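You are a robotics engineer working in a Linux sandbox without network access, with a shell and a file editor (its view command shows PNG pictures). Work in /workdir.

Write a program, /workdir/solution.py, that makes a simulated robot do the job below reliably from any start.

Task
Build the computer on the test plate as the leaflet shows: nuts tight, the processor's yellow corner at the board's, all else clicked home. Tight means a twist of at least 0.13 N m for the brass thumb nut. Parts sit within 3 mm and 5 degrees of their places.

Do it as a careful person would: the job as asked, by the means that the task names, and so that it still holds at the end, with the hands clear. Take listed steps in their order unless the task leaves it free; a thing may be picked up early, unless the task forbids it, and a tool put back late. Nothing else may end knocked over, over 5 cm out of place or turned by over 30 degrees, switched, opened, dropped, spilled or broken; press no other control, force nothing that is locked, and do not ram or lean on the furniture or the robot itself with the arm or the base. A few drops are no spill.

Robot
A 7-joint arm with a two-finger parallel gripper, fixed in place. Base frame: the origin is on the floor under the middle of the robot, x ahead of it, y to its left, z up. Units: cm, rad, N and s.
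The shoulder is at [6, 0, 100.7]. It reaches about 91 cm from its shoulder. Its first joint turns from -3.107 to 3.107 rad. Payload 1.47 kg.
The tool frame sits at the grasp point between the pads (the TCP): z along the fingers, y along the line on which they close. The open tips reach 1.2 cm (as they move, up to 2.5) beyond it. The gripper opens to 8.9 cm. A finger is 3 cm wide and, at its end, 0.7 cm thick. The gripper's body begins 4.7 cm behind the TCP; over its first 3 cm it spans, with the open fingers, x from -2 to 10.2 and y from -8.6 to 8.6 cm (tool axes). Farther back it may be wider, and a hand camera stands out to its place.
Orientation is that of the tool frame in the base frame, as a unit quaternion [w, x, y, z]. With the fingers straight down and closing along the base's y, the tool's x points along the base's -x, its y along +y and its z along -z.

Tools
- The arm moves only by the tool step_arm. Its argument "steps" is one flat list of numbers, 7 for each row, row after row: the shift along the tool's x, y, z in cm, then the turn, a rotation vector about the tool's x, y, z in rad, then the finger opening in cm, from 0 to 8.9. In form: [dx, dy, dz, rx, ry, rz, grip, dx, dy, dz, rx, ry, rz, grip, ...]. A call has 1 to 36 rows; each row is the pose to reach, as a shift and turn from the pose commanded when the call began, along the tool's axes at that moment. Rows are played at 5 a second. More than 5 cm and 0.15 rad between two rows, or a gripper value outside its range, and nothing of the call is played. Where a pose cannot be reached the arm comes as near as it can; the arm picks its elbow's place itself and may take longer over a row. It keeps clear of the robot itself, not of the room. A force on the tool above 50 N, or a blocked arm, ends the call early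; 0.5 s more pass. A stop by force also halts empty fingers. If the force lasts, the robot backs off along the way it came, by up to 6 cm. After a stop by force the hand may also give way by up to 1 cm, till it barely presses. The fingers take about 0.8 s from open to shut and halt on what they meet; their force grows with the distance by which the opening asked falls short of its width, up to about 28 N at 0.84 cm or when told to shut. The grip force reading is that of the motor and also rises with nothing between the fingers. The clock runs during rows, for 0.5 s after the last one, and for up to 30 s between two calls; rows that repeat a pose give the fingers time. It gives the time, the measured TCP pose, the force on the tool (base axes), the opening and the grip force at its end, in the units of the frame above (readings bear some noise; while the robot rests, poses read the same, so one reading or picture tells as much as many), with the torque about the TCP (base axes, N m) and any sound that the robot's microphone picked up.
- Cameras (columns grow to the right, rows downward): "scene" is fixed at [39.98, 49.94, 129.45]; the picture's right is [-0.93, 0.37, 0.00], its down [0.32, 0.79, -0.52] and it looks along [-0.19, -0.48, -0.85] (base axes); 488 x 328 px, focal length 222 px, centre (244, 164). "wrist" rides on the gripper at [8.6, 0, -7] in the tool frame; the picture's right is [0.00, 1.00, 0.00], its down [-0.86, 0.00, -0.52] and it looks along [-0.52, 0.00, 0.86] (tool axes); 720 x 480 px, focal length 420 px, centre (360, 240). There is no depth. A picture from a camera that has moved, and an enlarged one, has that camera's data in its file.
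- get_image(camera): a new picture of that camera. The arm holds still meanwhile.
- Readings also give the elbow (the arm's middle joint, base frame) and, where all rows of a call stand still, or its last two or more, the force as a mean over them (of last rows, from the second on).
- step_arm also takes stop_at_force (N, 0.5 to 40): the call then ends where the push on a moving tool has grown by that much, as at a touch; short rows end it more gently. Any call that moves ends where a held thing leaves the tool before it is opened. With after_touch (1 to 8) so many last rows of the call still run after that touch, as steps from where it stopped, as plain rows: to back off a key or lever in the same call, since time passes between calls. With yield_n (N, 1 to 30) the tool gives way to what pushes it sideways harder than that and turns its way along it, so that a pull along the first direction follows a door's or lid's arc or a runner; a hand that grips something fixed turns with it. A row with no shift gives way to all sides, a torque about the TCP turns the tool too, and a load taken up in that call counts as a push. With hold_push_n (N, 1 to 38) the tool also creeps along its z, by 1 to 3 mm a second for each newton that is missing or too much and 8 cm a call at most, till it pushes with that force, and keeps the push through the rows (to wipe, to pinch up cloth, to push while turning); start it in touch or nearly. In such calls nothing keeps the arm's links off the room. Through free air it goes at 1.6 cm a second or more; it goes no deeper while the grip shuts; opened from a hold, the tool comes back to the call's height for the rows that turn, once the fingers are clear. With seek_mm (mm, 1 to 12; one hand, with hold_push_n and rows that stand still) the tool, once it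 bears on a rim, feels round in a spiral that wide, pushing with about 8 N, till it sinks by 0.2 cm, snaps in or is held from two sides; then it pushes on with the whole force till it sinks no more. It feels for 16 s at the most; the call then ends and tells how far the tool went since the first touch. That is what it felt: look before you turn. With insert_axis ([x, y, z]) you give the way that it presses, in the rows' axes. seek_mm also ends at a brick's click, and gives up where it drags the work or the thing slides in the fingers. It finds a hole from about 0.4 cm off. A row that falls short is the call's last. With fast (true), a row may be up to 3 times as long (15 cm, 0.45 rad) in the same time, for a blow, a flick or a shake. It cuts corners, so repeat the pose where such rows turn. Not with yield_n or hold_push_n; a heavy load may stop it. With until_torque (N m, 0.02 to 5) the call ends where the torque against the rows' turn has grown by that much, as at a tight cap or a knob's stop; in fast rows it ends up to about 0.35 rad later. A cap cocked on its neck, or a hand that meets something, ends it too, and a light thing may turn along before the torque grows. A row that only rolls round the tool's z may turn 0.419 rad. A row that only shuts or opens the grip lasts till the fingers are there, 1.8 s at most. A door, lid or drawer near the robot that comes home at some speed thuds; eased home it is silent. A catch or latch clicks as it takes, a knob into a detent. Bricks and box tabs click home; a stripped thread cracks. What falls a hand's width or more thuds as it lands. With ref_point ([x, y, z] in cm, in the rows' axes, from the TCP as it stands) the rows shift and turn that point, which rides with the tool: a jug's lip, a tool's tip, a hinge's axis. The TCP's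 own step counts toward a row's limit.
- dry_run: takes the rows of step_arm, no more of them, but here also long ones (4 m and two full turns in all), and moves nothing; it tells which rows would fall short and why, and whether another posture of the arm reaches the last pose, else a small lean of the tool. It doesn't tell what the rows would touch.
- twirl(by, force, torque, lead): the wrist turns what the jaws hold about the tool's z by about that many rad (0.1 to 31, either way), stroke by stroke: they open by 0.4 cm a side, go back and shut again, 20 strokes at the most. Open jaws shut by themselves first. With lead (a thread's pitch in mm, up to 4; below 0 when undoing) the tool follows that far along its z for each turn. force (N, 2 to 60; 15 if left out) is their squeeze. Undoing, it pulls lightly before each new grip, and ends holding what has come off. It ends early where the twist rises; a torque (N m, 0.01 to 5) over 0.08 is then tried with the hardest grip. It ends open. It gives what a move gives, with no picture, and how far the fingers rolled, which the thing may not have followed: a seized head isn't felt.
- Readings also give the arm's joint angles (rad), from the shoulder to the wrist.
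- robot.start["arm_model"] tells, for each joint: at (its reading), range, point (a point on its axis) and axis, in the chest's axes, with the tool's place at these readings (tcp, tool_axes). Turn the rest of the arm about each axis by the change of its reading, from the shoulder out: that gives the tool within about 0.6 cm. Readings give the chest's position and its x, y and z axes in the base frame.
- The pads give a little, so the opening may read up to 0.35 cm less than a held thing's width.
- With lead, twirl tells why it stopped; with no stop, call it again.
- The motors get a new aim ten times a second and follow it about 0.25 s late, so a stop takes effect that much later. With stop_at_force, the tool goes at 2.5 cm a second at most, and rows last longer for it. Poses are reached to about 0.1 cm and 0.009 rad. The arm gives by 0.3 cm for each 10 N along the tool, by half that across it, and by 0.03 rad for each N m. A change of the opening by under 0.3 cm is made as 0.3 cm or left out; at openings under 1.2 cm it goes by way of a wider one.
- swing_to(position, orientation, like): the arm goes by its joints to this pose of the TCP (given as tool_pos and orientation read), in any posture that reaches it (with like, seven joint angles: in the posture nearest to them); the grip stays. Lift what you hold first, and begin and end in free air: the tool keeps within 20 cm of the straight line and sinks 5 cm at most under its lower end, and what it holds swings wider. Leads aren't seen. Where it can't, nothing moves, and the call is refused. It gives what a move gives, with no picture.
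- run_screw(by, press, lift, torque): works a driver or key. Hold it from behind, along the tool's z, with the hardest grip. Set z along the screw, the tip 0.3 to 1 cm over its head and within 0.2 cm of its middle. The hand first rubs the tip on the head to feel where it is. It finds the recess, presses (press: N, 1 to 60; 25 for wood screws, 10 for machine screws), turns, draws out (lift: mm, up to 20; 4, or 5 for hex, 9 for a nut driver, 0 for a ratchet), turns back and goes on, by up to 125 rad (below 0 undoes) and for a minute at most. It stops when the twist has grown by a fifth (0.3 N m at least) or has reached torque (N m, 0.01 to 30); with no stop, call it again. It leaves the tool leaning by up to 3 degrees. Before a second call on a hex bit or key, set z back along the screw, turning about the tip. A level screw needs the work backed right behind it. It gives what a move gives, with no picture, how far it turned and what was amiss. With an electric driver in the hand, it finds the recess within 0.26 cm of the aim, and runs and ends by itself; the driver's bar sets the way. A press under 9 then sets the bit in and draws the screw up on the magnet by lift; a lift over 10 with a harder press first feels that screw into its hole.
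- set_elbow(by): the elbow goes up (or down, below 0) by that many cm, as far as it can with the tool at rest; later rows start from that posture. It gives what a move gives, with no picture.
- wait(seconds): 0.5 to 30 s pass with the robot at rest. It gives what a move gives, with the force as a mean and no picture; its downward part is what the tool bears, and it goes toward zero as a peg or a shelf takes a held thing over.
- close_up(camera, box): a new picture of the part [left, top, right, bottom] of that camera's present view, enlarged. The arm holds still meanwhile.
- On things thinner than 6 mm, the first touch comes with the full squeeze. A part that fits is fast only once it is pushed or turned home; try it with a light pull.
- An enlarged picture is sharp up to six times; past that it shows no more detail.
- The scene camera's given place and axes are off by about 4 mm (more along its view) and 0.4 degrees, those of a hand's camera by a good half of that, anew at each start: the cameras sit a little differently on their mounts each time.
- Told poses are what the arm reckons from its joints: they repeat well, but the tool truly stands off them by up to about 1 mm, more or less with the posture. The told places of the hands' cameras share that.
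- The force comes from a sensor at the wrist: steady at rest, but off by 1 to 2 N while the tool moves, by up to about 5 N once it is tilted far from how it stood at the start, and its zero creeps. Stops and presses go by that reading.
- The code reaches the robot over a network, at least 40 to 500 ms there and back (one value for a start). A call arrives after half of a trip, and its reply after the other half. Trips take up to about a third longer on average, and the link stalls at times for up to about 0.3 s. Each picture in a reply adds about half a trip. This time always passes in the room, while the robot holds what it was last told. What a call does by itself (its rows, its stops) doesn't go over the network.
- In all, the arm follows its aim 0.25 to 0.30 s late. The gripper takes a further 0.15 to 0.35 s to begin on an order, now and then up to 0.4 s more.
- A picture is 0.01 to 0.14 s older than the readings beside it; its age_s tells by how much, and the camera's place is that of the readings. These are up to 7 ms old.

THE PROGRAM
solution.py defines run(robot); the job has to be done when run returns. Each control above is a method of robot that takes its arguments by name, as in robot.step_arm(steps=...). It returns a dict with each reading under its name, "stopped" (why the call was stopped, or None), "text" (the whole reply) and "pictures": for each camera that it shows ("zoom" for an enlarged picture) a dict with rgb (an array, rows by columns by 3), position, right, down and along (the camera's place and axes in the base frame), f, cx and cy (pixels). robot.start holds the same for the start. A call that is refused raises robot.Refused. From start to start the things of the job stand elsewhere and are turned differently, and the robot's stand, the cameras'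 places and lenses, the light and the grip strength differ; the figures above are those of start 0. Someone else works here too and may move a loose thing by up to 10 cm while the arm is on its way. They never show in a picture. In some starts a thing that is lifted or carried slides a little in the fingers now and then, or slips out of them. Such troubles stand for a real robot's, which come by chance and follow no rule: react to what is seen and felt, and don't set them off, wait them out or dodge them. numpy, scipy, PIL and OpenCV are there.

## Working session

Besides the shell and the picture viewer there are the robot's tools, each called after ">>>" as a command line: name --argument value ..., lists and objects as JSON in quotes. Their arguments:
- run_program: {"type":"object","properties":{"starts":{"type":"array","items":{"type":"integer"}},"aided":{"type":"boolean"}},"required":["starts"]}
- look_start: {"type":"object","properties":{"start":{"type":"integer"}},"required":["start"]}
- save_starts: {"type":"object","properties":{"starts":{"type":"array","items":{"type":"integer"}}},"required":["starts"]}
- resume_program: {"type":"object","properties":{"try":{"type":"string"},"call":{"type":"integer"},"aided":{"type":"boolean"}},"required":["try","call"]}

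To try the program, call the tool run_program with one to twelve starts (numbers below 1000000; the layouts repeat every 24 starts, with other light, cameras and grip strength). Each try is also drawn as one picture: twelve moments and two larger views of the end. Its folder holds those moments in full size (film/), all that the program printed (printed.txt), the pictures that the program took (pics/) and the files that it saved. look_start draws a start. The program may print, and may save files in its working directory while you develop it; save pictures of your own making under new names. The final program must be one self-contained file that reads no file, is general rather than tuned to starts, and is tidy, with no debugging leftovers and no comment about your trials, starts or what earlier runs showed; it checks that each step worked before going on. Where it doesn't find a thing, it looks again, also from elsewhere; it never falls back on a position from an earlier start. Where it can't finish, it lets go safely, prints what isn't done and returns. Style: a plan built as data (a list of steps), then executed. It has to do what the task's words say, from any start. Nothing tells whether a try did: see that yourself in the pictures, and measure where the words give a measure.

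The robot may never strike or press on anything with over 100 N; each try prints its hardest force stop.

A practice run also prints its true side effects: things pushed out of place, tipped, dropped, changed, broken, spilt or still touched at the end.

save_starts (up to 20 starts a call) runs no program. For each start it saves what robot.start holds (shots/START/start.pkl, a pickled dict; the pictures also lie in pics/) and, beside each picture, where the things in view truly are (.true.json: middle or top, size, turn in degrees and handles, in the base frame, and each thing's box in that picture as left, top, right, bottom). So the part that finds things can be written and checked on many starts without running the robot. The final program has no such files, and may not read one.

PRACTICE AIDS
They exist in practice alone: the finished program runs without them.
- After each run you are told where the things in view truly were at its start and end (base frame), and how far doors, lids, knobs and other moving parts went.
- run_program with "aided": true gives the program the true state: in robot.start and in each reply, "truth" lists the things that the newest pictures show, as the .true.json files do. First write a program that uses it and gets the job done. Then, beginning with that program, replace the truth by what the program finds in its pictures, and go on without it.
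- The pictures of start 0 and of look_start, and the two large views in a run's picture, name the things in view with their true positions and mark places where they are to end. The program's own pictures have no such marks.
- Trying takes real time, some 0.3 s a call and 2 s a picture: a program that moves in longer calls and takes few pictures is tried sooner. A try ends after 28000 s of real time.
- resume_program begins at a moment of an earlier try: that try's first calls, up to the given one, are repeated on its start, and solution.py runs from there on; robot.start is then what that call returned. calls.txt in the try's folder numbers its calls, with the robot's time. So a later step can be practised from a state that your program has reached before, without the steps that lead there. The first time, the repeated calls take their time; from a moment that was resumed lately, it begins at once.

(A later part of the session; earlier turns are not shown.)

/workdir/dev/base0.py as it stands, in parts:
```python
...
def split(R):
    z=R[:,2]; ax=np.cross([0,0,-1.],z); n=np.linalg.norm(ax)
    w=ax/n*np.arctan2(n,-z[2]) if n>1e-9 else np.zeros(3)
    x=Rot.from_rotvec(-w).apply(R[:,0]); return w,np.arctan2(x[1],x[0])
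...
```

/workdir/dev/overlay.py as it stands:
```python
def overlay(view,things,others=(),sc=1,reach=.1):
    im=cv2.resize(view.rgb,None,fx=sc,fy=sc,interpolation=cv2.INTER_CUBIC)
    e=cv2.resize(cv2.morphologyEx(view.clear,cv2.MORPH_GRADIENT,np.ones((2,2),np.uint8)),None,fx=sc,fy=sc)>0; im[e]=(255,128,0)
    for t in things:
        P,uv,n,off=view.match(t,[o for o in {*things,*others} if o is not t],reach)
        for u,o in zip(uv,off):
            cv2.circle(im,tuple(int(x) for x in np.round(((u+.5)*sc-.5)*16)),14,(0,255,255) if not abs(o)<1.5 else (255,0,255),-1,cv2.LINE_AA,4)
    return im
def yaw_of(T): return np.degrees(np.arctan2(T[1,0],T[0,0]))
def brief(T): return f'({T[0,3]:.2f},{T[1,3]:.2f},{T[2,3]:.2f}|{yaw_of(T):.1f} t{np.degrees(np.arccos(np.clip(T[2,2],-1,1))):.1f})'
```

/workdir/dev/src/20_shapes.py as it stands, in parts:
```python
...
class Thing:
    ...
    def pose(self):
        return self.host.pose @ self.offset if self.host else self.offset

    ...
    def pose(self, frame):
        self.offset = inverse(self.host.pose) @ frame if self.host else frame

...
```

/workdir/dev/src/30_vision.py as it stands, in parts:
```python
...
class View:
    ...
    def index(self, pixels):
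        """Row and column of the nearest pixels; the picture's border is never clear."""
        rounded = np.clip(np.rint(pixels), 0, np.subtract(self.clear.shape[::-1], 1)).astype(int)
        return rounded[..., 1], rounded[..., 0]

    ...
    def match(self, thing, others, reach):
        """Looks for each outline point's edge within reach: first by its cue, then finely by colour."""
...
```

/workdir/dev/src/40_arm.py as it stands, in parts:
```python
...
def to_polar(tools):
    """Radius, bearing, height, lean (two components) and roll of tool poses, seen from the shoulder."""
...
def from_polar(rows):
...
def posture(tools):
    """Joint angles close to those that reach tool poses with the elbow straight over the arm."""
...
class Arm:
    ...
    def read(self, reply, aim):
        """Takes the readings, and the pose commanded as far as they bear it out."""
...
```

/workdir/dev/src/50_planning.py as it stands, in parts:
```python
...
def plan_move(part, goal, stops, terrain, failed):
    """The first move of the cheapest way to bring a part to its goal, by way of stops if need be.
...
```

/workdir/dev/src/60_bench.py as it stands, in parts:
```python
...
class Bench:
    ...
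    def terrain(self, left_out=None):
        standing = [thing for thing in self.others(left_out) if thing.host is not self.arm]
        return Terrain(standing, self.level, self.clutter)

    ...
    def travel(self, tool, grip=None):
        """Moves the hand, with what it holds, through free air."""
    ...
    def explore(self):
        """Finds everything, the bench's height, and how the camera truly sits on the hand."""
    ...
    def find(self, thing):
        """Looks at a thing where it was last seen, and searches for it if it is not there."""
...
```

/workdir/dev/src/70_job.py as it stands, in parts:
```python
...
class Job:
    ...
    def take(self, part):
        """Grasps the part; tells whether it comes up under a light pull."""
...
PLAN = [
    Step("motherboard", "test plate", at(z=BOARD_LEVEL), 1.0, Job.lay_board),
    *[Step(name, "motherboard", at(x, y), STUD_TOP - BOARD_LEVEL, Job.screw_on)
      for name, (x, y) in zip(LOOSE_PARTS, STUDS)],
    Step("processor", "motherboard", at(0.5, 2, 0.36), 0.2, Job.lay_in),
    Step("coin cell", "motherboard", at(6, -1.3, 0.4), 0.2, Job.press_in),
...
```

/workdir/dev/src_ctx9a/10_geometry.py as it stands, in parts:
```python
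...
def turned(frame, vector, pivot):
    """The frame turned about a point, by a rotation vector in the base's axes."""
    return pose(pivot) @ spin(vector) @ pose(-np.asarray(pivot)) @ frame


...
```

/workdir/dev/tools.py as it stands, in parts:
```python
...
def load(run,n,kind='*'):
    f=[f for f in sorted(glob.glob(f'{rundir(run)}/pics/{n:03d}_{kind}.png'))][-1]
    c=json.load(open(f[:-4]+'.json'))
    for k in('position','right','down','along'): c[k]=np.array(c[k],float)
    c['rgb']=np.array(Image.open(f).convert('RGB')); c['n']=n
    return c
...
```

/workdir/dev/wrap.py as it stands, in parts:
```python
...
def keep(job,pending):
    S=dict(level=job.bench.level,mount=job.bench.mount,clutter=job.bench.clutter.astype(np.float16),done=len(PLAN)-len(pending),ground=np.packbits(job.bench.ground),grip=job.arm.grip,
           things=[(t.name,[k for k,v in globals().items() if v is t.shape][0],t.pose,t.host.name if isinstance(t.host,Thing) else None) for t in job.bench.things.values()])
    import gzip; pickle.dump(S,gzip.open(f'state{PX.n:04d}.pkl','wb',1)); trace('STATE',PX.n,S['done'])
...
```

```bash
cd /workdir; grep -n "" runs/042_start15/log.txt | tail -n 60 | cut -c1-260; python3 - <<'E'
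import pickle
s=pickle.load(open('/workdir/shots/0/start.pkl','rb'))
import pprint; pprint.pprint(s['arm_model'])
E
```

```text
11:[924 1743]    see refit first memory module (35.55,38.90,76.55|159.0 t48.0)  true-est=[ 0.88 -0.29 -3.33] yaw=159.0 tilt=90
12:[924 1743] plan first memory module to 0 cost 3.849 0.477 ahead 0.000 direct 4.326
13:[924 1743] move [46.49  0.86 79.34  0.21 -0.81 -1.26] [59.23  0.79 80.7   0.05 -0.05  0.79] 0.600 True 0.000 False
14:[928 1754] refit first memory module 0.004
15:[928 1754]    see refit first memory module (36.27,39.47,76.55|165.4 t48.0)  true-est=[ 0.03 -0.82 -3.33] yaw=159.0 tilt=90
16:[928 1754] TROUBLE first memory module the first memory module is no longer where it was
17:[929 1754]    see trouble first memory module (36.27,39.47,76.55|165.4 t48.0)  true-est=[ 0.03 -0.82 -3.33] yaw=159.0 tilt=90
18:[935 1764] refit motherboard 0.748
19:[935 1764]    see refit motherboard (54.45,40.15,76.30|-89.5 t0.1)  true-est=[ 0.05  0.05 -0.11] yaw=-90.0 tilt=0
20:[935 1764] LOST first memory module
21:[956 1794] scrutinised [(1.02, '(36.53,38.96,74.34|-21.0 t90.0)'), (1.0, '(36.53,38.96,74.33|-21.0 t90.0)'), (0.98, '(36.52,38.96,74.36|-21.0 t90.0)')]
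22:[956 1794] print [80.59]
23:[956 1794]    see found  (36.53,38.96,74.34|159.0 t90.0) 
24:[957 1794]    see FOUND first memory module (36.53,38.96,74.34|159.0 t90.0)  true-est=[ 0.05  0.03 -0.04] yaw=159.0 tilt=90
25:[957 1794] plan first memory module to 55 cost 0.853 0.580 ahead 15.101 direct inf
26:[957 1794] move [47.97  0.9  76.64 -0.   -0.    1.88] [62.73  0.68 83.71  0.    0.    0.9 ] 3.200 False 0.000 False
27:[964 1816] feel -0.026
28:[967 1818] refit first memory module 0.919
29:[967 1818]    see refit first memory module (36.56,38.96,74.32|158.9 t90.0)  true-est=[ 0.01  0.03 -0.02] yaw=159.0 tilt=90
30:[971 1825] grip 3.160 3.200 [-0.03 -0.01 -0.01] [-0.14 -0.37  0.81]
31:[972 1826] lift False [-0.5 -0.4 -0.4]
32:[984 1847] refit motherboard 0.709
33:[984 1847]    see refit motherboard (54.45,40.14,76.31|-89.5 t0.1)  true-est=[ 0.04  0.06 -0.11] yaw=-90.0 tilt=0
34:[987 1850] refit first memory module 0.893
35:[987 1850]    see refit first memory module (56.24,39.78,81.40|91.0 t89.9)  true-est=[ 0.06 -0.06 -0.01] yaw=91.0 tilt=90
36:[987 1850] plan first memory module to 0 cost 9.625 2.265 ahead 0.000 direct 11.890
37:[987 1850] move [60.11  0.72 81.41 -0.79 -1.36 -2.1 ] [57.95  0.77 81.47 -0.12  0.12  0.81] 0.600 True 0.000 False
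38:[992 1868] refit first memory module 0.903
39:[992 1868]    see refit first memory module (56.16,39.76,81.40|90.7 t89.9)  true-est=[ 0.14 -0.04 -0.01] yaw=91.0 tilt=90
40:[998 1883]    see under first memory module (56.16,39.76,81.40|90.7 t89.9)  true-est=[ 0.44 -0.04 -0.01] yaw=92.0 tilt=90
41:[998 1883] under stopped in row 13: the force on the tool changed by as much as was asked; the commanded pose now lies on the row's line, as far along as the tool got -0.440
42:[1001 1886] shut 0.680 [-0.49 -0.84  1.68]
43:[1002 1888] grip 0.680 0.600 [0. 0. 0.] [-0.6 -0.8 -0.3]
44:[1003 1890] lift False [ 0.1 -0.4  0. ]
45:[1004 1894] REFUSED
46:[1006 1904]    ! ['out of reach, approached as far as the arm can: row 11 (row 11: joint 6, 7 at its end (1 is at the shoulder); ']
47:[1006 1904] TROUBLE first memory module the arm was stopped on its way: it fell short
48:[1007 1904]    see trouble first memory module (36.03,29.69,92.69|-96.2 t7.3)  true-est=[-0.1  -0.11 -0.28] yaw=-97.0 tilt=10
49:[1009 1907]    ! ['out of reach, approached as far as the arm can: row 7 (row 7: joint 6, 7 at its end (1 is at the shoulder); sh']
50:[1010 1909] REFUSED
51:[1011 1910]    ! ['out of reach, approached as far as the arm can: row 2 (row 2: joint 6, 7 at its end (1 is at the shoulder); sh']
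52:[1011 1910] TROUBLE first memory module the arm was stopped on its way: it fell short
53:[1012 1910]    see trouble first memory module (36.10,30.03,93.10|-96.6 t7.1)  true-est=[-0.15 -0.13 -0.18] yaw=-97.0 tilt=9
54:[1014 1914]    ! ['out of reach, approached as far as the arm can: row 7 (row 7: joint 6, 7 at its end (1 is at the shoulder); sh']
55:[1015 1915] REFUSED
56:[1016 1917]    ! ['out of reach, approached as far as the arm can: row 2 (row 2: joint 6, 7 at its end (1 is at the shoulder); sh']
57:[1016 1917] TROUBLE first memory module the arm was stopped on its way: it fell short
58:[1017 1917]    see trouble first memory module (36.21,30.31,93.48|-96.5 t7.4)  true-est=[-0.05 -0.11 -0.16] yaw=-97.0 tilt=9
59:[1019 1920]    ! ['out of reach, approached as far as the arm can: row 7 (row 7: joint 6, 7 at its end (1 is at the shoulder); sh']
60:[1020 1922] REFUSED
61:[1022 1934] TROUBLE first memory module the arm was stopped on its way: stopped in row 23: the arm was blocked (forearm on something outside); the commanded pose is now the measured one
62:[1023 1934]    see trouble first memory module (56.16,39.83,86.43|91.0 t89.9)  true-est=[0.24 0.1  0.06] yaw=91.0 tilt=92
63:[1026 1941] TROUBLE first memory module the arm was stopped on its way: stopped in row 5: the arm was blocked (forearm on something outside); the commanded pose is now the measured one
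64:[1027 1941]    see trouble first memory module (55.67,39.99,87.10|91.1 t90.3)  true-est=[0.23 0.14 0.01] yaw=91.0 tilt=92
65:[1030 1947] TROUBLE first memory module the arm was stopped on its way: stopped in row 5: the arm was blocked (forearm on something outside); the commanded pose is now the measured one
66:[1031 1947]    see trouble first memory module (56.12,39.91,85.97|91.2 t90.2)  true-est=[0.28 0.13 0.03] yaw=91.0 tilt=92
67:[1034 1954] TROUBLE first memory module the arm was stopped on its way: stopped in row 5: the arm was blocked (forearm on something outside); the commanded pose is now the measured one
68:[1035 1954]    see trouble first memory module (55.78,39.88,87.11|91.1 t90.2)  true-est=[0.21 0.15 0.09] yaw=91.0 tilt=92
69:[1037 1958] GAVE UP the first memory module could not be fitted
70:[1037 1958] END cpu 47.179 pics 29 MB 359
{'at': [1.07512, 0.07086, 0.00262, 1.71671, -0.00017, 1.35385, -2.06315],
 'axis': [[0.0, 0.0, 1.0],
          [-0.8796, 0.4756, 0.0],
          [0.0337, 0.0623, 0.9975],
          [-0.8809, 0.4733, 0.0002],
          [0.4622, 0.8603, -0.2151],
          [-0.8809, 0.4732, 0.0],
          [0.0001, 0.0001, -1.0]],
 'point': [[6.0, 0.0, 0.0],
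           [6.0, 0.0, 0.0],
           [6.99, 1.82, 29.23],
           [9.47, 6.44, 28.85],
           [26.08, 37.37, 29.06],
           [26.08, 37.37, 29.06],
           [29.68, 44.07, 19.36]],
 'range': [[-3.05433, 3.05433],
           [-2.02458, 2.05949],
           [-3.05433, 3.05433],
           [-0.05236, 3.15905],
           [-3.05433, 3.05433],
           [-1.65806, 3.10669],
           [-3.05433, 3.05433]],
 'slides': [False, False, False, False, False, False, False],
 'tcp': [29.68, 44.07, 4.38],
 'tool_axes': [[-1.0, 0.0006, -0.0001],
               [0.0006, 1.0, 0.0001],
               [0.0001, 0.0001, -1.0]]}
```

```bash
cd /workdir/dev; cat src/10_geometry.py; cat build.py; cat x_upset.py; cat xa.py; cat ed.py
```

```text
"""Builds the computer on the test plate, in the order of the leaflet.

Things are found by fitting the outlines of their models to wrist pictures. Grasps and
put-downs are chosen against a height map of the bench. Each part is lined up with its
seat in one picture of both, pushed home, and checked by sound, touch and sight.
Lengths are in cm, angles in rad; a pose is a 4 x 4 matrix.
"""
from collections import namedtuple
from functools import lru_cache
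from itertools import cycle, product

import cv2
import numpy as np
from scipy.spatial.transform import Rotation

# ------------------------------------------------------------------ geometry

X, Y, Z = np.eye(3)


def pose(position=(0, 0, 0), axes=np.eye(3)):
    matrix = np.eye(4)
    matrix[:3, :3], matrix[:3, 3] = axes, position
    return matrix


def spin(vector):
    """The pose that turns by a rotation vector."""
    return pose(axes=cv2.Rodrigues(np.asarray(vector, float))[0])


def at(x=0.0, y=0.0, z=0.0, yaw=0.0):
    return pose((x, y, z)) @ spin(Z * yaw)


def inverse(frame):
    return pose(-frame[:3, 3] @ frame[:3, :3], frame[:3, :3].T)


def place(frame, points):
    return np.asarray(points) @ frame[:3, :3].T + frame[:3, 3]


def turned(frame, vector, pivot):
    """The frame turned about a point, by a rotation vector in the base's axes."""
    return pose(pivot) @ spin(vector) @ pose(-np.asarray(pivot)) @ frame


def turn_of(frame):
    return Rotation.from_matrix(frame[:3, :3]).as_rotvec()


def apart(a, b):
    """Distance and angle between two poses."""
    return np.linalg.norm(a[:3, 3] - b[:3, 3]), np.linalg.norm(turn_of(inverse(a) @ b))


def unit(vectors):
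    return vectors / (np.linalg.norm(vectors, axis=-1, keepdims=True) + 1e-12)


def wrap(angle):
    return (angle + np.pi) % (2 * np.pi) - np.pi


def corners(low, high):
    return np.array(list(product(*zip(low, high))), float)


def spaced(length, spacing):
    """Fractions from 0 to 1 that divide a length into steps no longer than the spacing."""
    return np.linspace(0, 1, int(np.ceil(abs(length) / spacing - 1e-9)) + 1)

"""build.py final | dev [extra.py] [resume=RUN:CALL]"""
import sys,glob,re
src=''.join(open(f).read() for f in sorted(glob.glob('/workdir/dev/src/*.py')))
if sys.argv[1]=='final':
    out=''.join(l for l in src.splitlines(True) if not re.match(r'\s*(trace|show|keep)\(',l))
else:
    out=src+open('/workdir/dev/overlay.py').read()+'CALL0=0\n'+open('/workdir/dev/wrap.py').read()
    for a in sys.argv[2:]:
        if a.startswith('resume='):
            run,call=a[7:].split(':'); d=f'/workdir/runs/{run}'
            out+=f'CALL0={call}\nSTATE="{d}/state{int(call):04d}.pkl"\ndef main(robot):\n    job=Job(robot); job.carry_out(restore(job,STATE))\n'
        else: out+=open('/workdir/dev/'+a).read()
compile(out,'s','exec'); open('/workdir/solution.py','w').write(out); print(len(out.splitlines()),'lines')
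def upset(job,name,up,height,spot=0,yaws=range(12)):
    """dev only: lets a part go in a tipped pose"""
    arm,bench=job.arm,job.bench; part=bench.things[name]; job.failed=[]
    bench.find(part); sp=bench.free_spots(part,2)[spot] if isinstance(spot,int) else np.r_[spot,bench.level]
    goal=pose((0,0,300))
    stops=[Stop(pose(sp+h*Z)@at(yaw=y*np.pi/6)@part.shape.resting(unit(np.array(up,float))),h,0) for y in yaws for h in height]
    for k in range(3):
        job.move=plan_move(part,goal,stops+[s for s in job.stops(part,goal) if s.onward==np.inf],bench.terrain(part),[])
        job.take(part); job.set_down(part,job.move.target)
        if abs(job.move.target[2,2])<.9: break
        bench.find(part)
    trace('UPSET',name,job.move.target)
    V=bench.look_round(sp+.5*Z,20)
    for i,v in enumerate(V): show('upset%d'%i,v,[]); 
    print(name,[ (t['centre'],t.get('tilt')) for t in PX.seen if np.linalg.norm(np.array(t['centre'])-sp)<7])
def main(robot):
    job=Job(robot); pending=restore(job,STATE)
    for step in pending[:COUNT]:
        if step.part in UPSET: upset(job,step.part,*UPSET[step.part])
        if step.part in ONLY_UPSET: continue
        try: job.attempt(step)
        except Trouble as t: print('GAVE UP',step.part,t); trace('GAVE UP',t); break
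        keep(job,pending[pending.index(step)+1:])
ONLY_UPSET=()
COUNT=9
UPSET={'processor':((1,0,-.27),(1.5,2.6,3.5)),'coin cell':((1,0,-.27),(1.5,2.6,3.5),1),
 'second memory module':((0,1,.9),(.5,1.5,2.5)),'first memory module':((0,-1,.9),(.5,1.5,2.5)),'graphics card':((-1,0,.9),(.5,1.5,2.5))}
def sub(p,*pairs):
    import glob; p=glob.glob('/workdir/dev/src/'+p+'*')[0]; s=open(p).read()
    for a,b in zip(pairs[::2],pairs[1::2]):
        assert a in s,(p,a); s=s.replace(a,b)
    open(p,'w').write(s)
def between(p,a,b,new):
    import glob; p=glob.glob('/workdir/dev/src/'+p+'*')[0]; s=open(p).read()
    i=s.index(a); j=s.index(b,i) if b else len(s); open(p,'w').write(s[:i]+new+s[j:])
```

```bash
cd /workdir/dev; cat > x_swing.py <<'E'
def fk(model,q):
    T=np.eye(4)
    for a,ax,p,qq in zip(model['at'],model['axis'],model['point'],q):
        T=T@turned(np.eye(4),np.array(ax)*(qq-a),np.array(p,float))
    return pose((0,0,100.7))@T@pose(model['tcp'],np.array(model['tool_axes']).T)
def main(robot):
    m=robot.start['arm_model']
    def go(q,like=None,tag=''):
        T=fk(m,q)
        try:
            r=robot.swing_to(position=T[:3,3].tolist(),orientation=np.roll(Rotation.from_matrix(T[:3,:3]).as_quat(),1).tolist(),like=list(map(float,q if like is None else like)))
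            print(tag,'asked',np.array(q),'got',np.array(r['joint angles']),r['tool_pos'],r['time'],r.get('stopped'))
        except robot.Refused as e: print(tag,'asked',np.array(q),'REFUSED',e)
    go([.8,-.1,0,2.0,0,.6,0],tag='a')
    go([-.2,-.1,1,2.0,0,.6,0],tag='b')
    go([-1.2,-.1,2,2.0,0,.6,0],tag='c')
    go([-1.25,.3,2.4,2.3,.8,-.2,.3],tag='d')
    go([-1.25,.59,2.4,2.68,1.53,-.65,.68],tag='e')
    go([.7,-.1,0,2.2,0,1.0,-.1],tag='direct home')
    go([-1.25,.3,2.4,2.3,.8,-.2,.3],tag='d')
    go([-2.36,-.16,3.0,2.43,0,-.29,2.2],tag='mirror')
    go([.7,.16,0,2.43,0,-.29,2.2],tag='unmirror')
    go([-2.36,-.16,3.0,2.43,0,-.29,2.2],tag='mirror')
    go([.7,-.1,0,2.2,0,1.0,-.1],tag='direct home')
E
python3 build.py dev x_swing.py
```

```text
1951 lines
```

>>> run_program --starts '[15]' --aided true

```text
start 15: the program ran to its end; ended at 32 s after 11 calls; force stops 0; side effects: none; picture: runs/043_start15/film.png
truly, at the start (base frame, cm): test plate middle [54.6, 40.3, 75.5], turned -90.0 degrees; motherboard middle [53.4, 71.6, 78.1], turned -111.0 degrees; processor middle [48.0, 6.4, 76.0], turned -92.0 degrees; brass thumb nut middle [39.6, 36.0, 75.0], turned -151.0 degrees; coin cell middle [54.0, 6.2, 76.0], turned -92.0 degrees; heat sink middle [32.8, 18.8, 75.5], turned -64.0 degrees; processor fan middle [35.1, 5.4, 74.7], turned -78.0 degrees; red memory module middle [47.7, 17.4, 76.4], turned -92.0 degrees; red memory module middle [51.7, 17.3, 76.4], turned -92.0 degrees; yellow power module middle [75.4, 25.8, 74.6], turned -21.0 degrees; purple licence dongle middle [59.7, 6.0, 76.9], turned -92.0 degrees; blue graphics card middle [59.6, 17.0, 77.7], turned 178.0 degrees; parts holder middle [53.8, 14.0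, 75.3], turned -92.0 degrees; sensor pack middle [50.5, -4.7, 75.1], turned -88.0 degrees; fuse pack middle [43.8, -4.7, 74.9], turned -94.0 degrees; bulb pack middle [57.2, -4.7, 75.0], turned -92.0 degrees
truly, at the end (base frame, cm): test plate middle [54.6, 40.3, 75.5], turned -90.0 degrees; motherboard middle [53.4, 71.6, 78.1], turned -111.0 degrees; processor middle [48.0, 6.4, 76.0], turned -92.0 degrees; brass thumb nut middle [34.9, 41.4, 75.0], turned -163.0 degrees; brass thumb nut middle [39.6, 36.0, 75.0], turned -151.0 degrees; brass thumb nut middle [33.1, 30.2, 75.0], turned -127.0 degrees; coin cell middle [54.0, 6.2, 76.0], turned -92.0 degrees; heat sink middle [32.8, 18.8, 75.5], turned -64.0 degrees; processor fan middle [35.1, 5.4, 74.7], turned -78.0 degrees; red memory module middle [47.7, 17.4, 76.4], turned -92.0 degrees; red memory module middle [51.7, 17.3, 76.4], turned -92.0 degrees; yellow power module middle [75.4, 25.8, 74.6], turned -21.0 degrees; blue graphics card middle [59.6, 17.0, 77.7], turned 178.0 degrees; parts holder middle [53.8, 14.0, 75.3], turned -92.0 degrees; relay middle [37.1, -4.9, 75.1], turned -87.0 degrees; fuse pack middle [43.8, -4.7, 74.9], turned -94.0 degrees
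a asked [ 0.8 -0.1  0.   2.   0.   0.6  0. ] got [ 0.74 -0.1   0.05  2.    0.01  0.6  -0.  ] [46.49, 41.61, 111.38] 3.7 None
b asked [-0.2 -0.1  1.   2.   0.   0.6  0. ] got [-0.17 -0.1   0.97  2.    0.    0.6  -0.  ] [46.4, 42.32, 108.74] 5.7 None
c asked [-1.2 -0.1  2.   2.   0.   0.6  0. ] got [-1.13 -0.12  1.92  2.    0.03  0.6  -0.02] [46.81, 42.54, 103.04] 7.7 None
d asked [-1.25  0.3   2.4   2.3   0.8  -0.2   0.3 ] got [-1.24  0.31  2.39  2.31  0.76 -0.21  0.33] [38.81, 47.26, 115.08] 9.6 None
e asked [-1.25  0.59  2.4   2.68  1.53 -0.65  0.68] got [-1.2   0.62  2.36  2.68  1.51 -0.69  0.68] [38.11, 27.17, 98.01] 11.2 None
direct home asked [ 0.7 -0.1  0.   2.2  0.   1.  -0.1] got [ 0.63 -0.1   0.07  2.2   0.01  1.   -0.1 ] [39.95, 28.6, 95.45] 15.4 None
d asked [-1.25  0.3   2.4   2.3   0.8  -0.2   0.3 ] got [-1.25  0.31  2.39  2.31  0.72 -0.2   0.37] [38.91, 47.25, 115.11] 18.9 None
mirror asked [-2.36 -0.16  3.    2.43  0.   -0.29  2.2 ] got [-2.33 -0.16  2.98  2.43  0.01 -0.29  2.2 ] [52.41, 34.47, 92.97] 22.0 None
unmirror asked [ 0.7   0.16  0.    2.43  0.   -0.29  2.2 ] got [-2.4  -0.16  3.08  2.43 -0.06 -0.29  2.25] [50.2, 37.25, 92.94] 26.2 None
mirror asked [-2.36 -0.16  3.    2.43  0.   -0.29  2.2 ] got [-2.37 -0.16  3.    2.43 -0.02 -0.29  2.22] [52.49, 34.44, 92.99] 27.2 None
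direct home asked [ 0.7 -0.1  0.   2.2  0.   1.  -0.1] got [ 0.68 -0.1   0.02  2.2   0.    1.   -0.1 ] [39.95, 28.56, 95.4] 31.4 None
end 31.4
```

```bash
cd /workdir/dev; cat > x_swing.py <<'E'
def fk(model,q):
    T=np.eye(4)
    for a,ax,p,qq in zip(model['at'],model['axis'],model['point'],q):
        T=T@turned(np.eye(4),np.array(ax)*(qq-a),np.array(p,float))
    return pose((0,0,100.7))@T@pose(model['tcp'],np.array(model['tool_axes']).T)
def main(robot):
    m=robot.start['arm_model']; rng=np.random.default_rng(1); R=np.array(m['range'])
    cur=[robot.start['joint angles']]
    def sw(T,like):
        try:
            r=robot.swing_to(position=T[:3,3].tolist(),orientation=np.roll(Rotation.from_matrix(T[:3,:3]).as_quat(),1).tolist(),like=list(map(float,like)))
            cur[0]=np.array(r['joint angles'])
            if r.get('stopped'): print('STOP',r['stopped'])
            return True
        except robot.Refused as e: return False
    def go(q): return sw(fk(m,q),q)
    for k in range(40):
        while True:
            q=rng.uniform(R[:,0]+.2,R[:,1]-.2); q[1]=rng.uniform(-.8,.8); q[3]=rng.uniform(1.6,2.8); q[5]=rng.uniform(-.9,1.2); q[4]=rng.uniform(-1.8,1.8)
            T=fk(m,q); p=to_polar(T)
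            if 36<p[0]<56 and -.2<p[1]<.9 and 94<p[2]<100 and np.hypot(*p[3:5])<1 and (abs(q[2])>.6 or abs(q[4])>1): break
        up=q.copy(); up[[1,3,4,5]]=-.15,1.6,0,1.2
        if not (go(q) or go(up) and go(q)) or abs(cur[0]-q).max()>.3: print(k,'no entry'); continue
        G=from_polar(np.array([[rng.uniform(38,50),p[1]+rng.uniform(-.3,.3),p[2],0,rng.uniform(-.3,.2),rng.uniform(-2,2)]]))[0]
        a=sw(G,posture(G)); out=[a]
        if not a:
            up=cur[0].copy(); up[[1,3,4,5]]=-.15,1.6,0,1.2
            out+=[go(up),sw(G,posture(G))]
        print(k,q,out,cur[0] if abs(cur[0]-posture(G)).max()>.3 else 'ok')
E
python3 build.py dev x_swing.py
```

```text
1956 lines
```

>>> run_program --starts '[15]' --aided true

```text
start 15: the program ran to its end; ended at 267 s after 81 calls; force stops 0; side effects: none; picture: runs/044_start15/film.png
truly, at the start (base frame, cm): test plate middle [54.6, 40.3, 75.5], turned -90.0 degrees; motherboard middle [53.4, 71.6, 78.1], turned -111.0 degrees; processor middle [48.0, 6.4, 76.0], turned -92.0 degrees; brass thumb nut middle [39.6, 36.0, 75.0], turned -151.0 degrees; coin cell middle [54.0, 6.2, 76.0], turned -92.0 degrees; heat sink middle [32.8, 18.8, 75.5], turned -64.0 degrees; processor fan middle [35.1, 5.4, 74.7], turned -78.0 degrees; red memory module middle [47.7, 17.4, 76.4], turned -92.0 degrees; red memory module middle [51.7, 17.3, 76.4], turned -92.0 degrees; yellow power module middle [75.4, 25.8, 74.6], turned -21.0 degrees; purple licence dongle middle [59.7, 6.0, 76.9], turned -92.0 degrees; blue graphics card middle [59.6, 17.0, 77.7], turned 178.0 degrees; parts holder middle [53.8, 14.0, 75.3], turned -92.0 degrees; sensor pack middle [50.5, -4.7, 75.1], turned -88.0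 degrees; fuse pack middle [43.8, -4.7, 74.9], turned -94.0 degrees; bulb pack middle [57.2, -4.7, 75.0], turned -92.0 degrees
truly, at the end (base frame, cm): test plate middle [54.6, 40.3, 75.5], turned -90.0 degrees; motherboard middle [53.4, 71.6, 78.1], turned -111.0 degrees; processor middle [48.0, 6.4, 76.0], turned -92.0 degrees; brass thumb nut middle [39.6, 36.0, 75.0], turned -151.0 degrees; brass thumb nut middle [33.1, 30.2, 75.0], turned -127.0 degrees; coin cell middle [54.0, 6.2, 76.0], turned -92.0 degrees; heat sink middle [32.8, 18.8, 75.5], turned -64.0 degrees; processor fan middle [35.1, 5.4, 74.7], turned -78.0 degrees; red memory module middle [47.7, 17.4, 76.4], turned -92.0 degrees; red memory module middle [51.7, 17.3, 76.4], turned -92.0 degrees; yellow power module middle [75.4, 25.8, 74.6], turned -21.0 degrees; blue graphics card middle [59.6, 17.0, 77.7], turned 178.0 degrees; parts holder middle [53.8, 14.0, 75.3], turned -92.0 degrees; fuse pack middle [43.8, -4.7, 74.9], turned -94.0 degrees; sensor pack middle [50.5, -4.7, 75.1], turned -88.0 degrees; relay middle [37.1, -4.9, 75.1], turned -87.0 degrees
truly, parts that move: spares box inner wall turns from 90 (shut) to 0 (open) degrees: 0 at the start, 0 to 0 on the way, 0 at the end; spares box front wall turns from 90 (shut) to 0 (open) degrees: -0 at the start, -0 to -0 on the way, -0 at the end; spares box right front ear turns from 90 (shut) to 0 (open) degrees: -0 at the start, -0 to -0 on the way, -0 at the end
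0 [ 2.36  0.18 -2.18  2.46 -1.6  -0.72  0.09] [True] ok
1 [ 1.65  0.51 -1.88  2.28 -1.63 -0.39 -2.52] [True] ok
2 [ 1.82 -0.08 -1.42  2.33  1.5   0.61 -1.93] [True] ok
3 [ 0.11 -0.29  0.56  2.54  1.53  0.66 -1.98] [True] ok
4 [-1.01 -0.07  1.47  2.54 -0.35 -0.2   1.9 ] [True] ok
5 [ 2.76  0.53 -2.42  2.73  1.15  0.25  0.47] [True] ok
6 [ 2.17  0.04 -1.82  2.33  1.16  0.26 -1.59] [True] ok
7 [-1.63 -0.39  1.16  2.39 -1.51 -0.4  -0.79] [True] ok
8 [ 1.06 -0.52 -0.71  2.58  0.67  0.91 -2.48] [True] ok
9 [ 0.7  -0.14  0.62  2.66  1.5  -0.6   1.47] [True] ok
10 no entry
11 [ 0.8  -0.5  -0.19  2.71 -1.13  0.91 -0.81] [True] ok
12 [ 1.27 -0.74 -0.91  2.57 -0.26  0.75 -0.86] [True] ok
13 [ 0.26 -0.15 -0.77  2.42  0.93  1.18  2.68] [True] ok
14 [-2.27  0.51  2.56  2.77 -1.36  0.25 -1.86] [True] ok
15 [ 1.79 -0.52 -0.96  2.38 -0.22  1.09  1.65] [True] ok
16 [-1.77  0.2   1.79  2.56  0.7  -0.31  1.51] [True] ok
17 [-1.37  0.66  1.79  2.56 -1.46  0.24 -0.85] [True] ok
18 no entry
19 [ 1.1  -0.35 -1.41  2.39 -1.78 -0.18  0.5 ] [True] ok
20 [-1.16  0.49  2.52  2.77  1.35 -0.79 -2.14] [True] ok
21 [ 1.12 -0.67 -1.43  2.68  0.03 -0.22  1.53] [True] ok
22 [ 0.94 -0.36 -0.82  2.49 -1.78  0.19 -0.  ] [True] ok
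23 [-0.83 -0.29  1.13  2.08  0.32  1.17  2.73] [True] ok
24 [ 1.07 -0.45 -0.53  2.57 -1.15  0.54  1.67] [True] ok
25 [-0.89 -0.    1.62  2.13 -0.82  0.99  1.48] [True] ok
26 [ 1.81 -0.33 -1.24  2.55 -1.24 -0.22 -1.21] [True] ok
27 [-2.51  0.48  2.81  2.53 -0.14  0.68 -0.5 ] [True] ok
28 [-0.44  0.22  0.66  2.2   1.67 -0.66 -1.44] [True] ok
29 [ 2.13  0.41 -1.92  2.3  -1.77 -0.27 -1.52] [True] ok
30 [ 0.94 -0.72 -1.04  2.64 -0.24  0.36  0.65] [True] ok
31 no entry
32 [ 0.06 -0.1   0.81  2.52  0.01 -0.18 -0.92] [True] ok
33 no entry
34 [-1.97  0.09  2.08  2.16 -0.05  0.72 -2.66] [True] ok
35 [-1.42  0.1   1.59  2.37  1.53 -0.47 -2.44] [True] ok
36 [-1.68  0.53  1.98  2.57  0.04  0.15 -2.3 ] [True] ok
37 [ 1.09 -0.59 -0.44  2.71 -1.19  0.65 -1.86] [True] ok
38 [ 1.09 -0.07 -0.95  2.33 -1.74  0.23  0.75] [True] ok
39 [-1.84  0.39  2.77  2.59 -0.69  0.59 -0.59] [True] ok
end 267.2
```

```bash
cd /workdir/dev; python3 - <<'E'
s=open('x_swing.py').read()
i=s.index("    for k in range(40)")
s=s[:i]+'''    for k,(r,z,roll) in enumerate([(42,98,.81),(46,98,.81),(42,98,-1),(36,98,2),(50,98,.81),(42,100,.81)]):
        go([-1.25,.3,2.4,2.3,.8,-.2,.3]); go([-1.25,.59,2.4,2.68,1.53,-.65,.68])
        out=[]
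        for rise in (0,10,20):
            G=from_polar(np.array([[r,.77,z+rise,0,.12,roll]]))[0]
            out.append(sw(G,posture(G)))
            if out[-1]: break
        print(k,out,cur[0],posture(G))
'''
open('x_swing2.py','w').write(s)
E
python3 build.py dev x_swing2.py
```

```text
1951 lines
```

>>> run_program --starts '[15]' --aided true

```text
start 15: the program ran to its end; ended at 60 s after 18 calls; force stops 0; side effects: none; picture: runs/045_start15/film.png
truly, at the start (base frame, cm): test plate middle [54.6, 40.3, 75.5], turned -90.0 degrees; motherboard middle [53.4, 71.6, 78.1], turned -111.0 degrees; processor middle [48.0, 6.4, 76.0], turned -92.0 degrees; brass thumb nut middle [39.6, 36.0, 75.0], turned -151.0 degrees; coin cell middle [54.0, 6.2, 76.0], turned -92.0 degrees; heat sink middle [32.8, 18.8, 75.5], turned -64.0 degrees; processor fan middle [35.1, 5.4, 74.7], turned -78.0 degrees; red memory module middle [47.7, 17.4, 76.4], turned -92.0 degrees; red memory module middle [51.7, 17.3, 76.4], turned -92.0 degrees; yellow power module middle [75.4, 25.8, 74.6], turned -21.0 degrees; purple licence dongle middle [59.7, 6.0, 76.9], turned -92.0 degrees; blue graphics card middle [59.6, 17.0, 77.7], turned 178.0 degrees; parts holder middle [53.8, 14.0, 75.3], turned -92.0 degrees; sensor pack middle [50.5, -4.7, 75.1], turned -88.0 degrees; fuse pack middle [43.8, -4.7, 74.9], turned -94.0 degrees; bulb pack middle [57.2, -4.7, 75.0], turned -92.0 degrees
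truly, at the end (base frame, cm): test plate middle [54.6, 40.3, 75.5], turned -90.0 degrees; motherboard middle [53.4, 71.6, 78.1], turned -111.0 degrees; processor middle [48.0, 6.4, 76.0], turned -92.0 degrees; brass thumb nut middle [33.1, 30.2, 75.0], turned -127.0 degrees; heat sink middle [32.8, 18.8, 75.5], turned -64.0 degrees; processor fan middle [35.1, 5.4, 74.7], turned -78.0 degrees; red memory module middle [47.7, 17.4, 76.4], turned -92.0 degrees; red memory module middle [51.7, 17.3, 76.4], turned -92.0 degrees; yellow power module middle [75.4, 25.8, 74.6], turned -21.0 degrees; purple licence dongle middle [59.7, 6.0, 76.9], turned -92.0 degrees; blue graphics card middle [59.6, 17.0, 77.7], turned 178.0 degrees; parts holder middle [53.8, 14.0, 75.3], turned -92.0 degrees; relay middle [37.1, -4.9, 75.1], turned -87.0 degrees; fuse pack middle [43.8, -4.7, 74.9], turned -94.0 degrees; sensor pack middle [50.5, -4.7, 75.1], turned -88.0 degrees
0 [True] [ 0.7  -0.08  0.07  2.07  0.    1.27 -0.82] [ 0.77 -0.11  0.    2.08  0.    1.29 -0.81]
1 [True] [ 0.71  0.05  0.06  1.92 -0.    1.29 -0.81] [ 0.77  0.02  0.    1.94  0.    1.3  -0.81]
2 [True] [ 0.73 -0.08  0.04  2.08  0.    1.26  1.  ] [ 0.77 -0.11  0.    2.08  0.    1.29  1.  ]
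3 [True] [ 0.73 -0.28  0.04  2.27  0.01  1.27 -2.01] [ 0.77 -0.31  0.    2.28  0.    1.29 -2.  ]
4 [True] [ 0.74  0.19  0.04  1.75 -0.    1.32 -0.81] [ 0.77  0.16  0.    1.77  0.    1.33 -0.81]
5 [True] [ 0.72 -0.09  0.05  2.02  0.    1.33 -0.81] [ 0.77 -0.12  0.    2.04  0.    1.34 -0.81]
end 60.4
```

```bash
cd /workdir/runs; for f in 02[4-9]*/log.txt 03*/log.txt 04*/log.txt; do grep -H "REFUSED" $f | awk -F'[][ ]' '$2>40 {print $0}' ; done | cut -c1-70 | while read l; do d=${l%%/*}; n=$(echo "$l" | sed 's/.*:\[\([0-9]*\) .*/\1/'); echo "$d $(grep "^$n " $d/mycalls.txt | sed 's/F=.*g=/g=/' | cut -c1-150)"; done; grep -c swing_to 037*/mycalls.txt; grep -h swing_to 03[67]*/mycalls.txt | grep -c "g=[1-7].*/2[0-9]"
```

```text
024_start1 
024_start1 
024_start17 596 1291.0 step_arm n=8 {} p=[39.4, 1.58, 84.06] g=4.61/27.3 q=[ 0.08  0.12 -0.04  2.27  0.    1.22  0.48] []
024_start3 
024_start3 
024_start3 
030_start18 840 1725.0 step_arm n=10 {} p=[55.7, 5.33, 89.03] g=4.61/27.3 q=[ 0.05  0.33  0.06  1.81 -0.02  1.2  -1.15] []
031_start4 
031_start8 788 1667.2 step_arm n=10 {} p=[47.83, 27.39, 88.97] g=4.59/27.5 q=[ 0.54  0.4   0.04  1.7  -0.02  1.32 -0.98] []
036_start14 622 1202.1 step_arm n=10 {} p=[45.18, 10.05, 93.15] g=4.61/27.7 q=[ 0.24  0.24  0.02  1.82 -0.    1.59  0.26] []
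036_start16 671 1252.0 step_arm n=10 {} p=[51.52, -15.94, 93.07] g=4.6/28.1 q=[-0.28  0.49 -0.07  1.46  0.03  1.68 -0.36] []
037_start12 1090 2076.8 step_arm n=14 {} p=[37.0, 39.25, 97.99] g=4.61/27.8 q=[ 0.91  0.48 -0.01  1.34  0.    1.75 -0.68] []
041_start15 869 1643.9 step_arm n=11 {} p=[40.98, 29.82, 93.01] g=0.65/27.4 q=[ 1.55 -0.24 -0.64  2.79  0.72 -0.38 -1.59] []
041_start15 899 1695.8 step_arm n=8 {} p=[44.03, 17.78, 89.01] g=0.61/27.3 q=[ 0.43 -0.04  0.01  2.31 -0.    0.91 -1.1 ] []
041_start15 1031 1933.6 step_arm n=11 {} p=[40.96, 29.85, 93.01] g=0.65/27.3 q=[ 1.59 -0.24 -0.67  2.78  0.75 -0.39 -1.63] []
042_start15 899 1695.7 step_arm n=8 {} p=[44.1, 17.8, 89.03] g=0.61/26.6 q=[ 0.43 -0.03  0.01  2.31  0.    0.91 -1.1 ] []
042_start15 1004 1894.2 step_arm n=13 {} p=[38.08, 27.1, 97.97] g=0.65/27.6 q=[-1.25  0.59  2.4   2.68  1.53 -0.65  0.68] []
042_start15 1010 1909.0 step_arm n=3 {} p=[36.09, 29.3, 98.38] g=0.65/27.3 q=[-0.04  0.98  1.61  1.57  2.21 -1.66 -3.05] []
042_start15 1015 1915.4 step_arm n=3 {} p=[36.17, 29.59, 98.76] g=0.65/27.5 q=[-0.03  0.98  1.61  1.56  2.21 -1.66 -3.05] []
042_start15 1020 1921.9 step_arm n=3 {} p=[36.14, 29.86, 99.15] g=0.65/27.8 q=[-0.03  0.97  1.61  1.55  2.21 -1.66 -3.05] []
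037_start1/mycalls.txt:58
037_start12/mycalls.txt:179
037_start15/mycalls.txt:80
037_start21/mycalls.txt:62
037_start22/mycalls.txt:75
037_start23/mycalls.txt:64
158
```

```bash
cd /workdir/runs; python3 - <<'E'
import re,glob,numpy as np
np.set_printoptions(precision=2,suppress=True,linewidth=200)
rows=[]
for d in sorted(glob.glob('03*')+glob.glob('04[0-2]*')):
    try: L=open(d+'/mycalls.txt').read().splitlines(); log=open(d+'/log.txt').read()
    except: continue
    ref={int(x) for x in re.findall(r'\[(\d+) \d+\] REFUSED',log)}
    P=[]
    for l in L:
        m=re.match(r'(\d+) \S+ (\w+) .*p=\[(.*?)\].*g=(\S+)/(\S+) q=\[(.*?)\]',l)
        if m: P.append((int(m[1]),m[2],np.array(eval(m[3])),float(m[4]),float(m[5]),np.array(m[6].split(),float)))
    for i in range(1,len(P)-2):
        a,b=P[i-1],P[i]
        held=a[3]>.3 and a[4]>20
        if not held: continue
        if b[1]=='swing_to': rows.append((d,a[0],'ok',a[3],a[2],b[2],a[5],b[5]))
        elif a[0] in ref: rows.append((d,a[0],'REF',a[3],a[2],b[2],a[5],b[5]))
lean=lambda q:q[1]+q[3]+q[5]-np.pi
for r in rows:
    if r[2]=='REF': print(r[:4],r[4],r[5],r[6],r[7],'lean',round(lean(r[6]),2),round(lean(r[7]),2))
ok=[r for r in rows if r[2]=='ok']; print(len(ok))
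for key,name in ((lambda r:abs(r[7][6]-r[6][6]),'dq7'),(lambda r:abs(lean(r[7])-lean(r[6])),'dlean'),(lambda r:abs(r[6][2]),'q3'),(lambda r:abs(r[6][4]),'q5')):
    print(name,[(round(key(r),2),r[3]) for r in sorted(ok,key=key)[::-1][:8]])
for r in ok:
    if r[3]>4.4 and r[3]<4.8: print(r[:4],r[4],r[5],round(r[6][6],2),round(r[7][6],2),'lean',round(lean(r[6]),2),round(lean(r[7]),2))
E
```

```text
('030_start18', 840, 'REF', 4.61) [55.7   5.33 89.03] [49.51 -3.98 79.46] [ 0.05  0.33  0.06  1.81 -0.02  1.2  -1.15] [-0.37  0.69  0.18  2.8  -0.14 -1.36 -0.19] lean 0.2 -1.01
('031_start8', 788, 'REF', 4.59) [47.83 27.39 88.97] [45.99 14.84 79.64] [ 0.54  0.4   0.04  1.7  -0.02  1.32 -0.98] [ 0.05  0.68  0.11  2.82 -0.3  -1.35 -0.2 ] lean 0.28 -0.99
('036_start14', 622, 'REF', 4.61) [45.18 10.05 93.15] [45.43  0.02 79.26] [ 0.24  0.24  0.02  1.82 -0.    1.59  0.26] [-0.07  0.74  0.06  2.9  -0.01 -1.54 -0.04] lean 0.51 -1.04
('036_start16', 671, 'REF', 4.6) [ 51.52 -15.94  93.07] [45.77 -4.03 79.64] [-0.28  0.49 -0.07  1.46  0.03  1.68 -0.36] [-0.23  0.7   0.01  2.89 -0.18 -1.48 -0.1 ] lean 0.49 -1.03
('037_start12', 1090, 'REF', 4.61) [37.   39.25 97.99] [38.94 32.08 97.19] [ 0.91  0.48 -0.01  1.34  0.    1.75 -0.68] [ 0.7  -0.25  0.02  2.89 -0.14 -0.51 -0.18] lean 0.43 -1.01
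('041_start15', 869, 'REF', 0.65) [40.98 29.82 93.01] [50.18 39.9  84.31] [ 1.55 -0.24 -0.64  2.79  0.72 -0.38 -1.59] [ 0.24  0.56  0.53  1.77 -0.23  0.8  -0.73] lean -0.97 -0.01
('041_start15', 899, 'REF', 0.61) [44.03 17.78 89.01] [34.44 32.2  87.82] [ 0.43 -0.04  0.01  2.31 -0.    0.91 -1.1 ] [ 1.51 -0.09 -0.75  2.93 -0.16 -0.53  1.39] lean 0.04 -0.83
('041_start15', 1031, 'REF', 0.65) [40.96 29.85 93.01] [47.65 39.95 84.39] [ 1.59 -0.24 -0.67  2.78  0.75 -0.39 -1.63] [ 0.21  0.51  0.59  1.85 -0.25  0.77 -0.68] lean -0.99 -0.01
('042_start15', 899, 'REF', 0.61) [44.1  17.8  89.03] [34.44 32.15 87.95] [ 0.43 -0.03  0.01  2.31  0.    0.91 -1.1 ] [ 1.5  -0.1  -0.74  2.94 -0.13 -0.52  1.36] lean 0.05 -0.82
('042_start15', 1004, 'REF', 0.65) [38.08 27.1  97.97] [38.03 29.91 96.39] [-1.25  0.59  2.4   2.68  1.53 -0.65  0.68] [-0.21  0.91  1.66  1.78  2.12 -1.4  -2.27] lean -0.52 -1.85
('042_start15', 1010, 'REF', 0.65) [36.09 29.3  98.38] [36.29 29.63 98.01] [-0.04  0.98  1.61  1.57  2.21 -1.66 -3.05] [-0.03  0.99  1.59  1.56  2.21 -1.66 -3.05] lean -2.25 -2.25
('042_start15', 1015, 'REF', 0.65) [36.17 29.59 98.76] [36.37 29.89 98.39] [-0.03  0.98  1.61  1.56  2.21 -1.66 -3.05] [-0.02  0.98  1.6   1.55  2.2  -1.66 -3.06] lean -2.26 -2.27
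('042_start15', 1020, 'REF', 0.65) [36.14 29.86 99.15] [45.24 35.49 88.72] [-0.03  0.97  1.61  1.55  2.21 -1.66 -3.05] [-0.36  0.81  1.37  2.55  0.67 -0.96  0.28] lean -2.28 -0.74
417
dq7 [(np.float64(4.49), 3.6), (np.float64(3.67), 3.77), (np.float64(3.5), 1.84), (np.float64(3.44), 1.81), (np.float64(3.37), 1.79), (np.float64(3.05), 3.26), (np.float64(3.03), 1.84), (np.float64(3.0), 3.2)]
dlean [(np.float64(1.57), 4.61), (np.float64(1.56), 4.6), (np.float64(1.54), 4.61), (np.float64(1.53), 4.59), (np.float64(1.5), 4.59), (np.float64(1.44), 4.59), (np.float64(1.38), 4.61), (np.float64(1.22), 4.61)]
q3 [(np.float64(2.41), 0.65), (np.float64(0.47), 3.2), (np.float64(0.43), 3.26), (np.float64(0.32), 3.77), (np.float64(0.24), 3.19), (np.float64(0.23), 3.21), (np.float64(0.22), 1.19), (np.float64(0.2), 3.2)]
q5 [(np.float64(0.73), 1.97), (np.float64(0.64), 0.65), (np.float64(0.38), 3.26), (np.float64(0.33), 3.77), (np.float64(0.29), 3.2), (np.float64(0.18), 3.2), (np.float64(0.16), 3.19), (np.float64(0.16), 3.2)]
('030_start0', 753, 'ok', 4.6) [ 62.83 -11.56  81.1 ] [ 53.22 -10.02  81.06] 0.85 -0.21 lean -0.03 -0.06
('030_start0', 783, 'ok', 4.6) [ 53.69 -10.    98.01] [44.02 22.84 98.01] -0.21 0.04 lean 0.52 -1.04
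('030_start10', 624, 'ok', 4.58) [ 43.89  -2.2  103.98] [ 52.44  18.49 104.06] -0.57 1.92 lean -0.82 -0.22
('030_start3', 924, 'ok', 4.59) [ 49.16   2.24 103.98] [ 40.74  35.99 104.02] 0.58 -0.23 lean 0.42 -1.02
('031_start1', 771, 'ok', 4.59) [ 71.13 -10.97  82.73] [54.91 -5.67 82.67] 2.4 0.42 lean 0.05 0.09
('031_start1', 798, 'ok', 4.59) [55.11 -5.8  98.17] [49.7   6.03 98.15] 0.4 0.17 lean 0.47 -1.03
('031_start2', 718, 'ok', 4.61) [61.52 -7.02 93.1 ] [48.39 -3.94 93.02] 0.17 -0.09 lean -0.93 0.61
('031_start5', 662, 'ok', 4.61) [47.38 -2.29 84.04] [45.29  7.82 84.06] 0.36 -1.88 lean 0.48 0.34
('031_start6', 657, 'ok', 4.58) [ 57.38 -41.42  89.02] [ 48.84 -44.11  88.94] 1.9 0.26 lean -0.17 -1.01
('031_start7', 789, 'ok', 4.6) [67.34 24.26 88.98] [62.82 20.61 88.87] 0.81 1.92 lean -0.53 -0.26
('031_start8', 760, 'ok', 4.59) [51.79 13.54 82.53] [48.01 27.3  82.5 ] -0.24 -0.98 lean -0.0 -0.01
('031_start8', 818, 'ok', 4.59) [48.31 16.09 89.01] [67.48 24.16 89.01] -0.17 0.31 lean -0.2 -0.2
('031_start9', 694, 'ok', 4.61) [71.8   5.64 92.95] [46.03 25.55 93.05] 0.46 2.11 lean -0.78 -0.38
('036_start11', 618, 'ok', 4.59) [71.95  2.32 88.93] [65.93 -4.82 88.94] 2.42 0.47 lean -0.4 -0.94
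('036_start13', 693, 'ok', 4.6) [71.   11.72 86.04] [38.01 24.71 86.09] 1.33 -0.92 lean 0.02 0.01
('036_start13', 722, 'ok', 4.6) [38.01 23.83 93.1 ] [39.8  16.99 93.01] -0.94 -0.05 lean -0.56 0.61
('036_start17', 683, 'ok', 4.61) [41.19 12.16 93.06] [35.97 52.84 93.01] 0.86 0.5 lean 0.33 -0.89
('037_start1', 755, 'ok', 4.59) [ 71.05 -11.    82.61] [54.94 -5.69 82.62] 2.39 0.41 lean 0.04 0.08
('037_start1', 784, 'ok', 4.59) [55.18 -5.79 98.17] [49.69  5.99 98.12] 0.41 0.17 lean 0.49 -1.04
('037_start12', 1130, 'ok', 4.61) [ 40.31  24.23 103.97] [ 46.1    5.99 103.94] -0.02 0.14 lean -0.97 0.6
('037_start21', 938, 'ok', 4.61) [71.89  2.86 93.01] [51.94 10.11 92.94] 0.72 -1.35 lean -0.61 0.15
('037_start22', 724, 'ok', 4.61) [41.21 -8.89 84.03] [42.03 33.33 84.01] 1.19 -0.82 lean -0.0 -0.04
('037_start22', 750, 'ok', 4.61) [41.86 33.64 93.01] [40.83 40.02 92.95] -0.82 -0.2 lean 0.35 -1.03
('037_start23', 769, 'ok', 4.61) [35.26 40.61 88.96] [37.93 23.78 88.92] -0.62 -0.89 lean 0.41 -0.62
```

```bash
cd /workdir/dev; python3 - <<'E'
s=open('x_swing.py').read()
i=s.index("    for k in range(40)")
s=s[:i]+'''    job=Job(robot); b=job.bench; b.explore(); keep(job,PLAN)
    part=b.things['first memory module']; b.find(part)
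    job.move=plan_move(part,part.pose,[],b.terrain(part),[]); job.take(part); b.travel(from_polar(np.array([[44,.7,100,0,0,0]]))[0])
    def enter(q):
        up=np.array(q); up[[1,3,4,5]]=-.15,1.6,0,1.2
        if not go(q):
            go(up); go((up+q)/2); go(q)
        return abs(cur[0]-q).max()<.3
    Q=[[-1.25,.59,2.4,2.68,1.53,-.65,.68],[1.55,-.24,-.64,2.79,.72,-.38,-1.59]]
    while len(Q)<24:
        q=rng.uniform(R[:,0]+.2,R[:,1]-.2); q[1]=rng.uniform(-.8,.8); q[3]=rng.uniform(1.6,2.8); q[5]=rng.uniform(-.9,1.2); q[4]=rng.uniform(-1.8,1.8)
        T=fk(m,q); p=to_polar(T)
        if 36<p[0]<56 and -.2<p[1]<.9 and 94<p[2]<100 and .5<np.hypot(*p[3:5])<1 and (abs(q[2])>.6 or abs(q[4])>1): Q.append(q)
    for k,q in enumerate(Q):
        q=np.array(q)
        if not enter(q): print(k,'no entry'); continue
        out=[]; p=to_polar(fk(m,q))
        for rise in (0,10,20):
            G=from_polar(np.array([[42,.77,p[2]+rise,0,.12,.8]]))[0]
            out.append(sw(G,posture(G)))
            if out[-1]: break
        else:
            up=cur[0].copy(); up[[1,3,4,5]]=-.15,1.6,0,1.2
            out+=['unwind',go(up),sw(G,posture(G))]
        print(k,q,p[3:5],out,cur[0] if abs(cur[0]-posture(G)).max()>.3 else 'ok')
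'''
open('x_swing2.py','w').write(s)
E
python3 build.py dev x_swing2.py
```

```text
1968 lines
```

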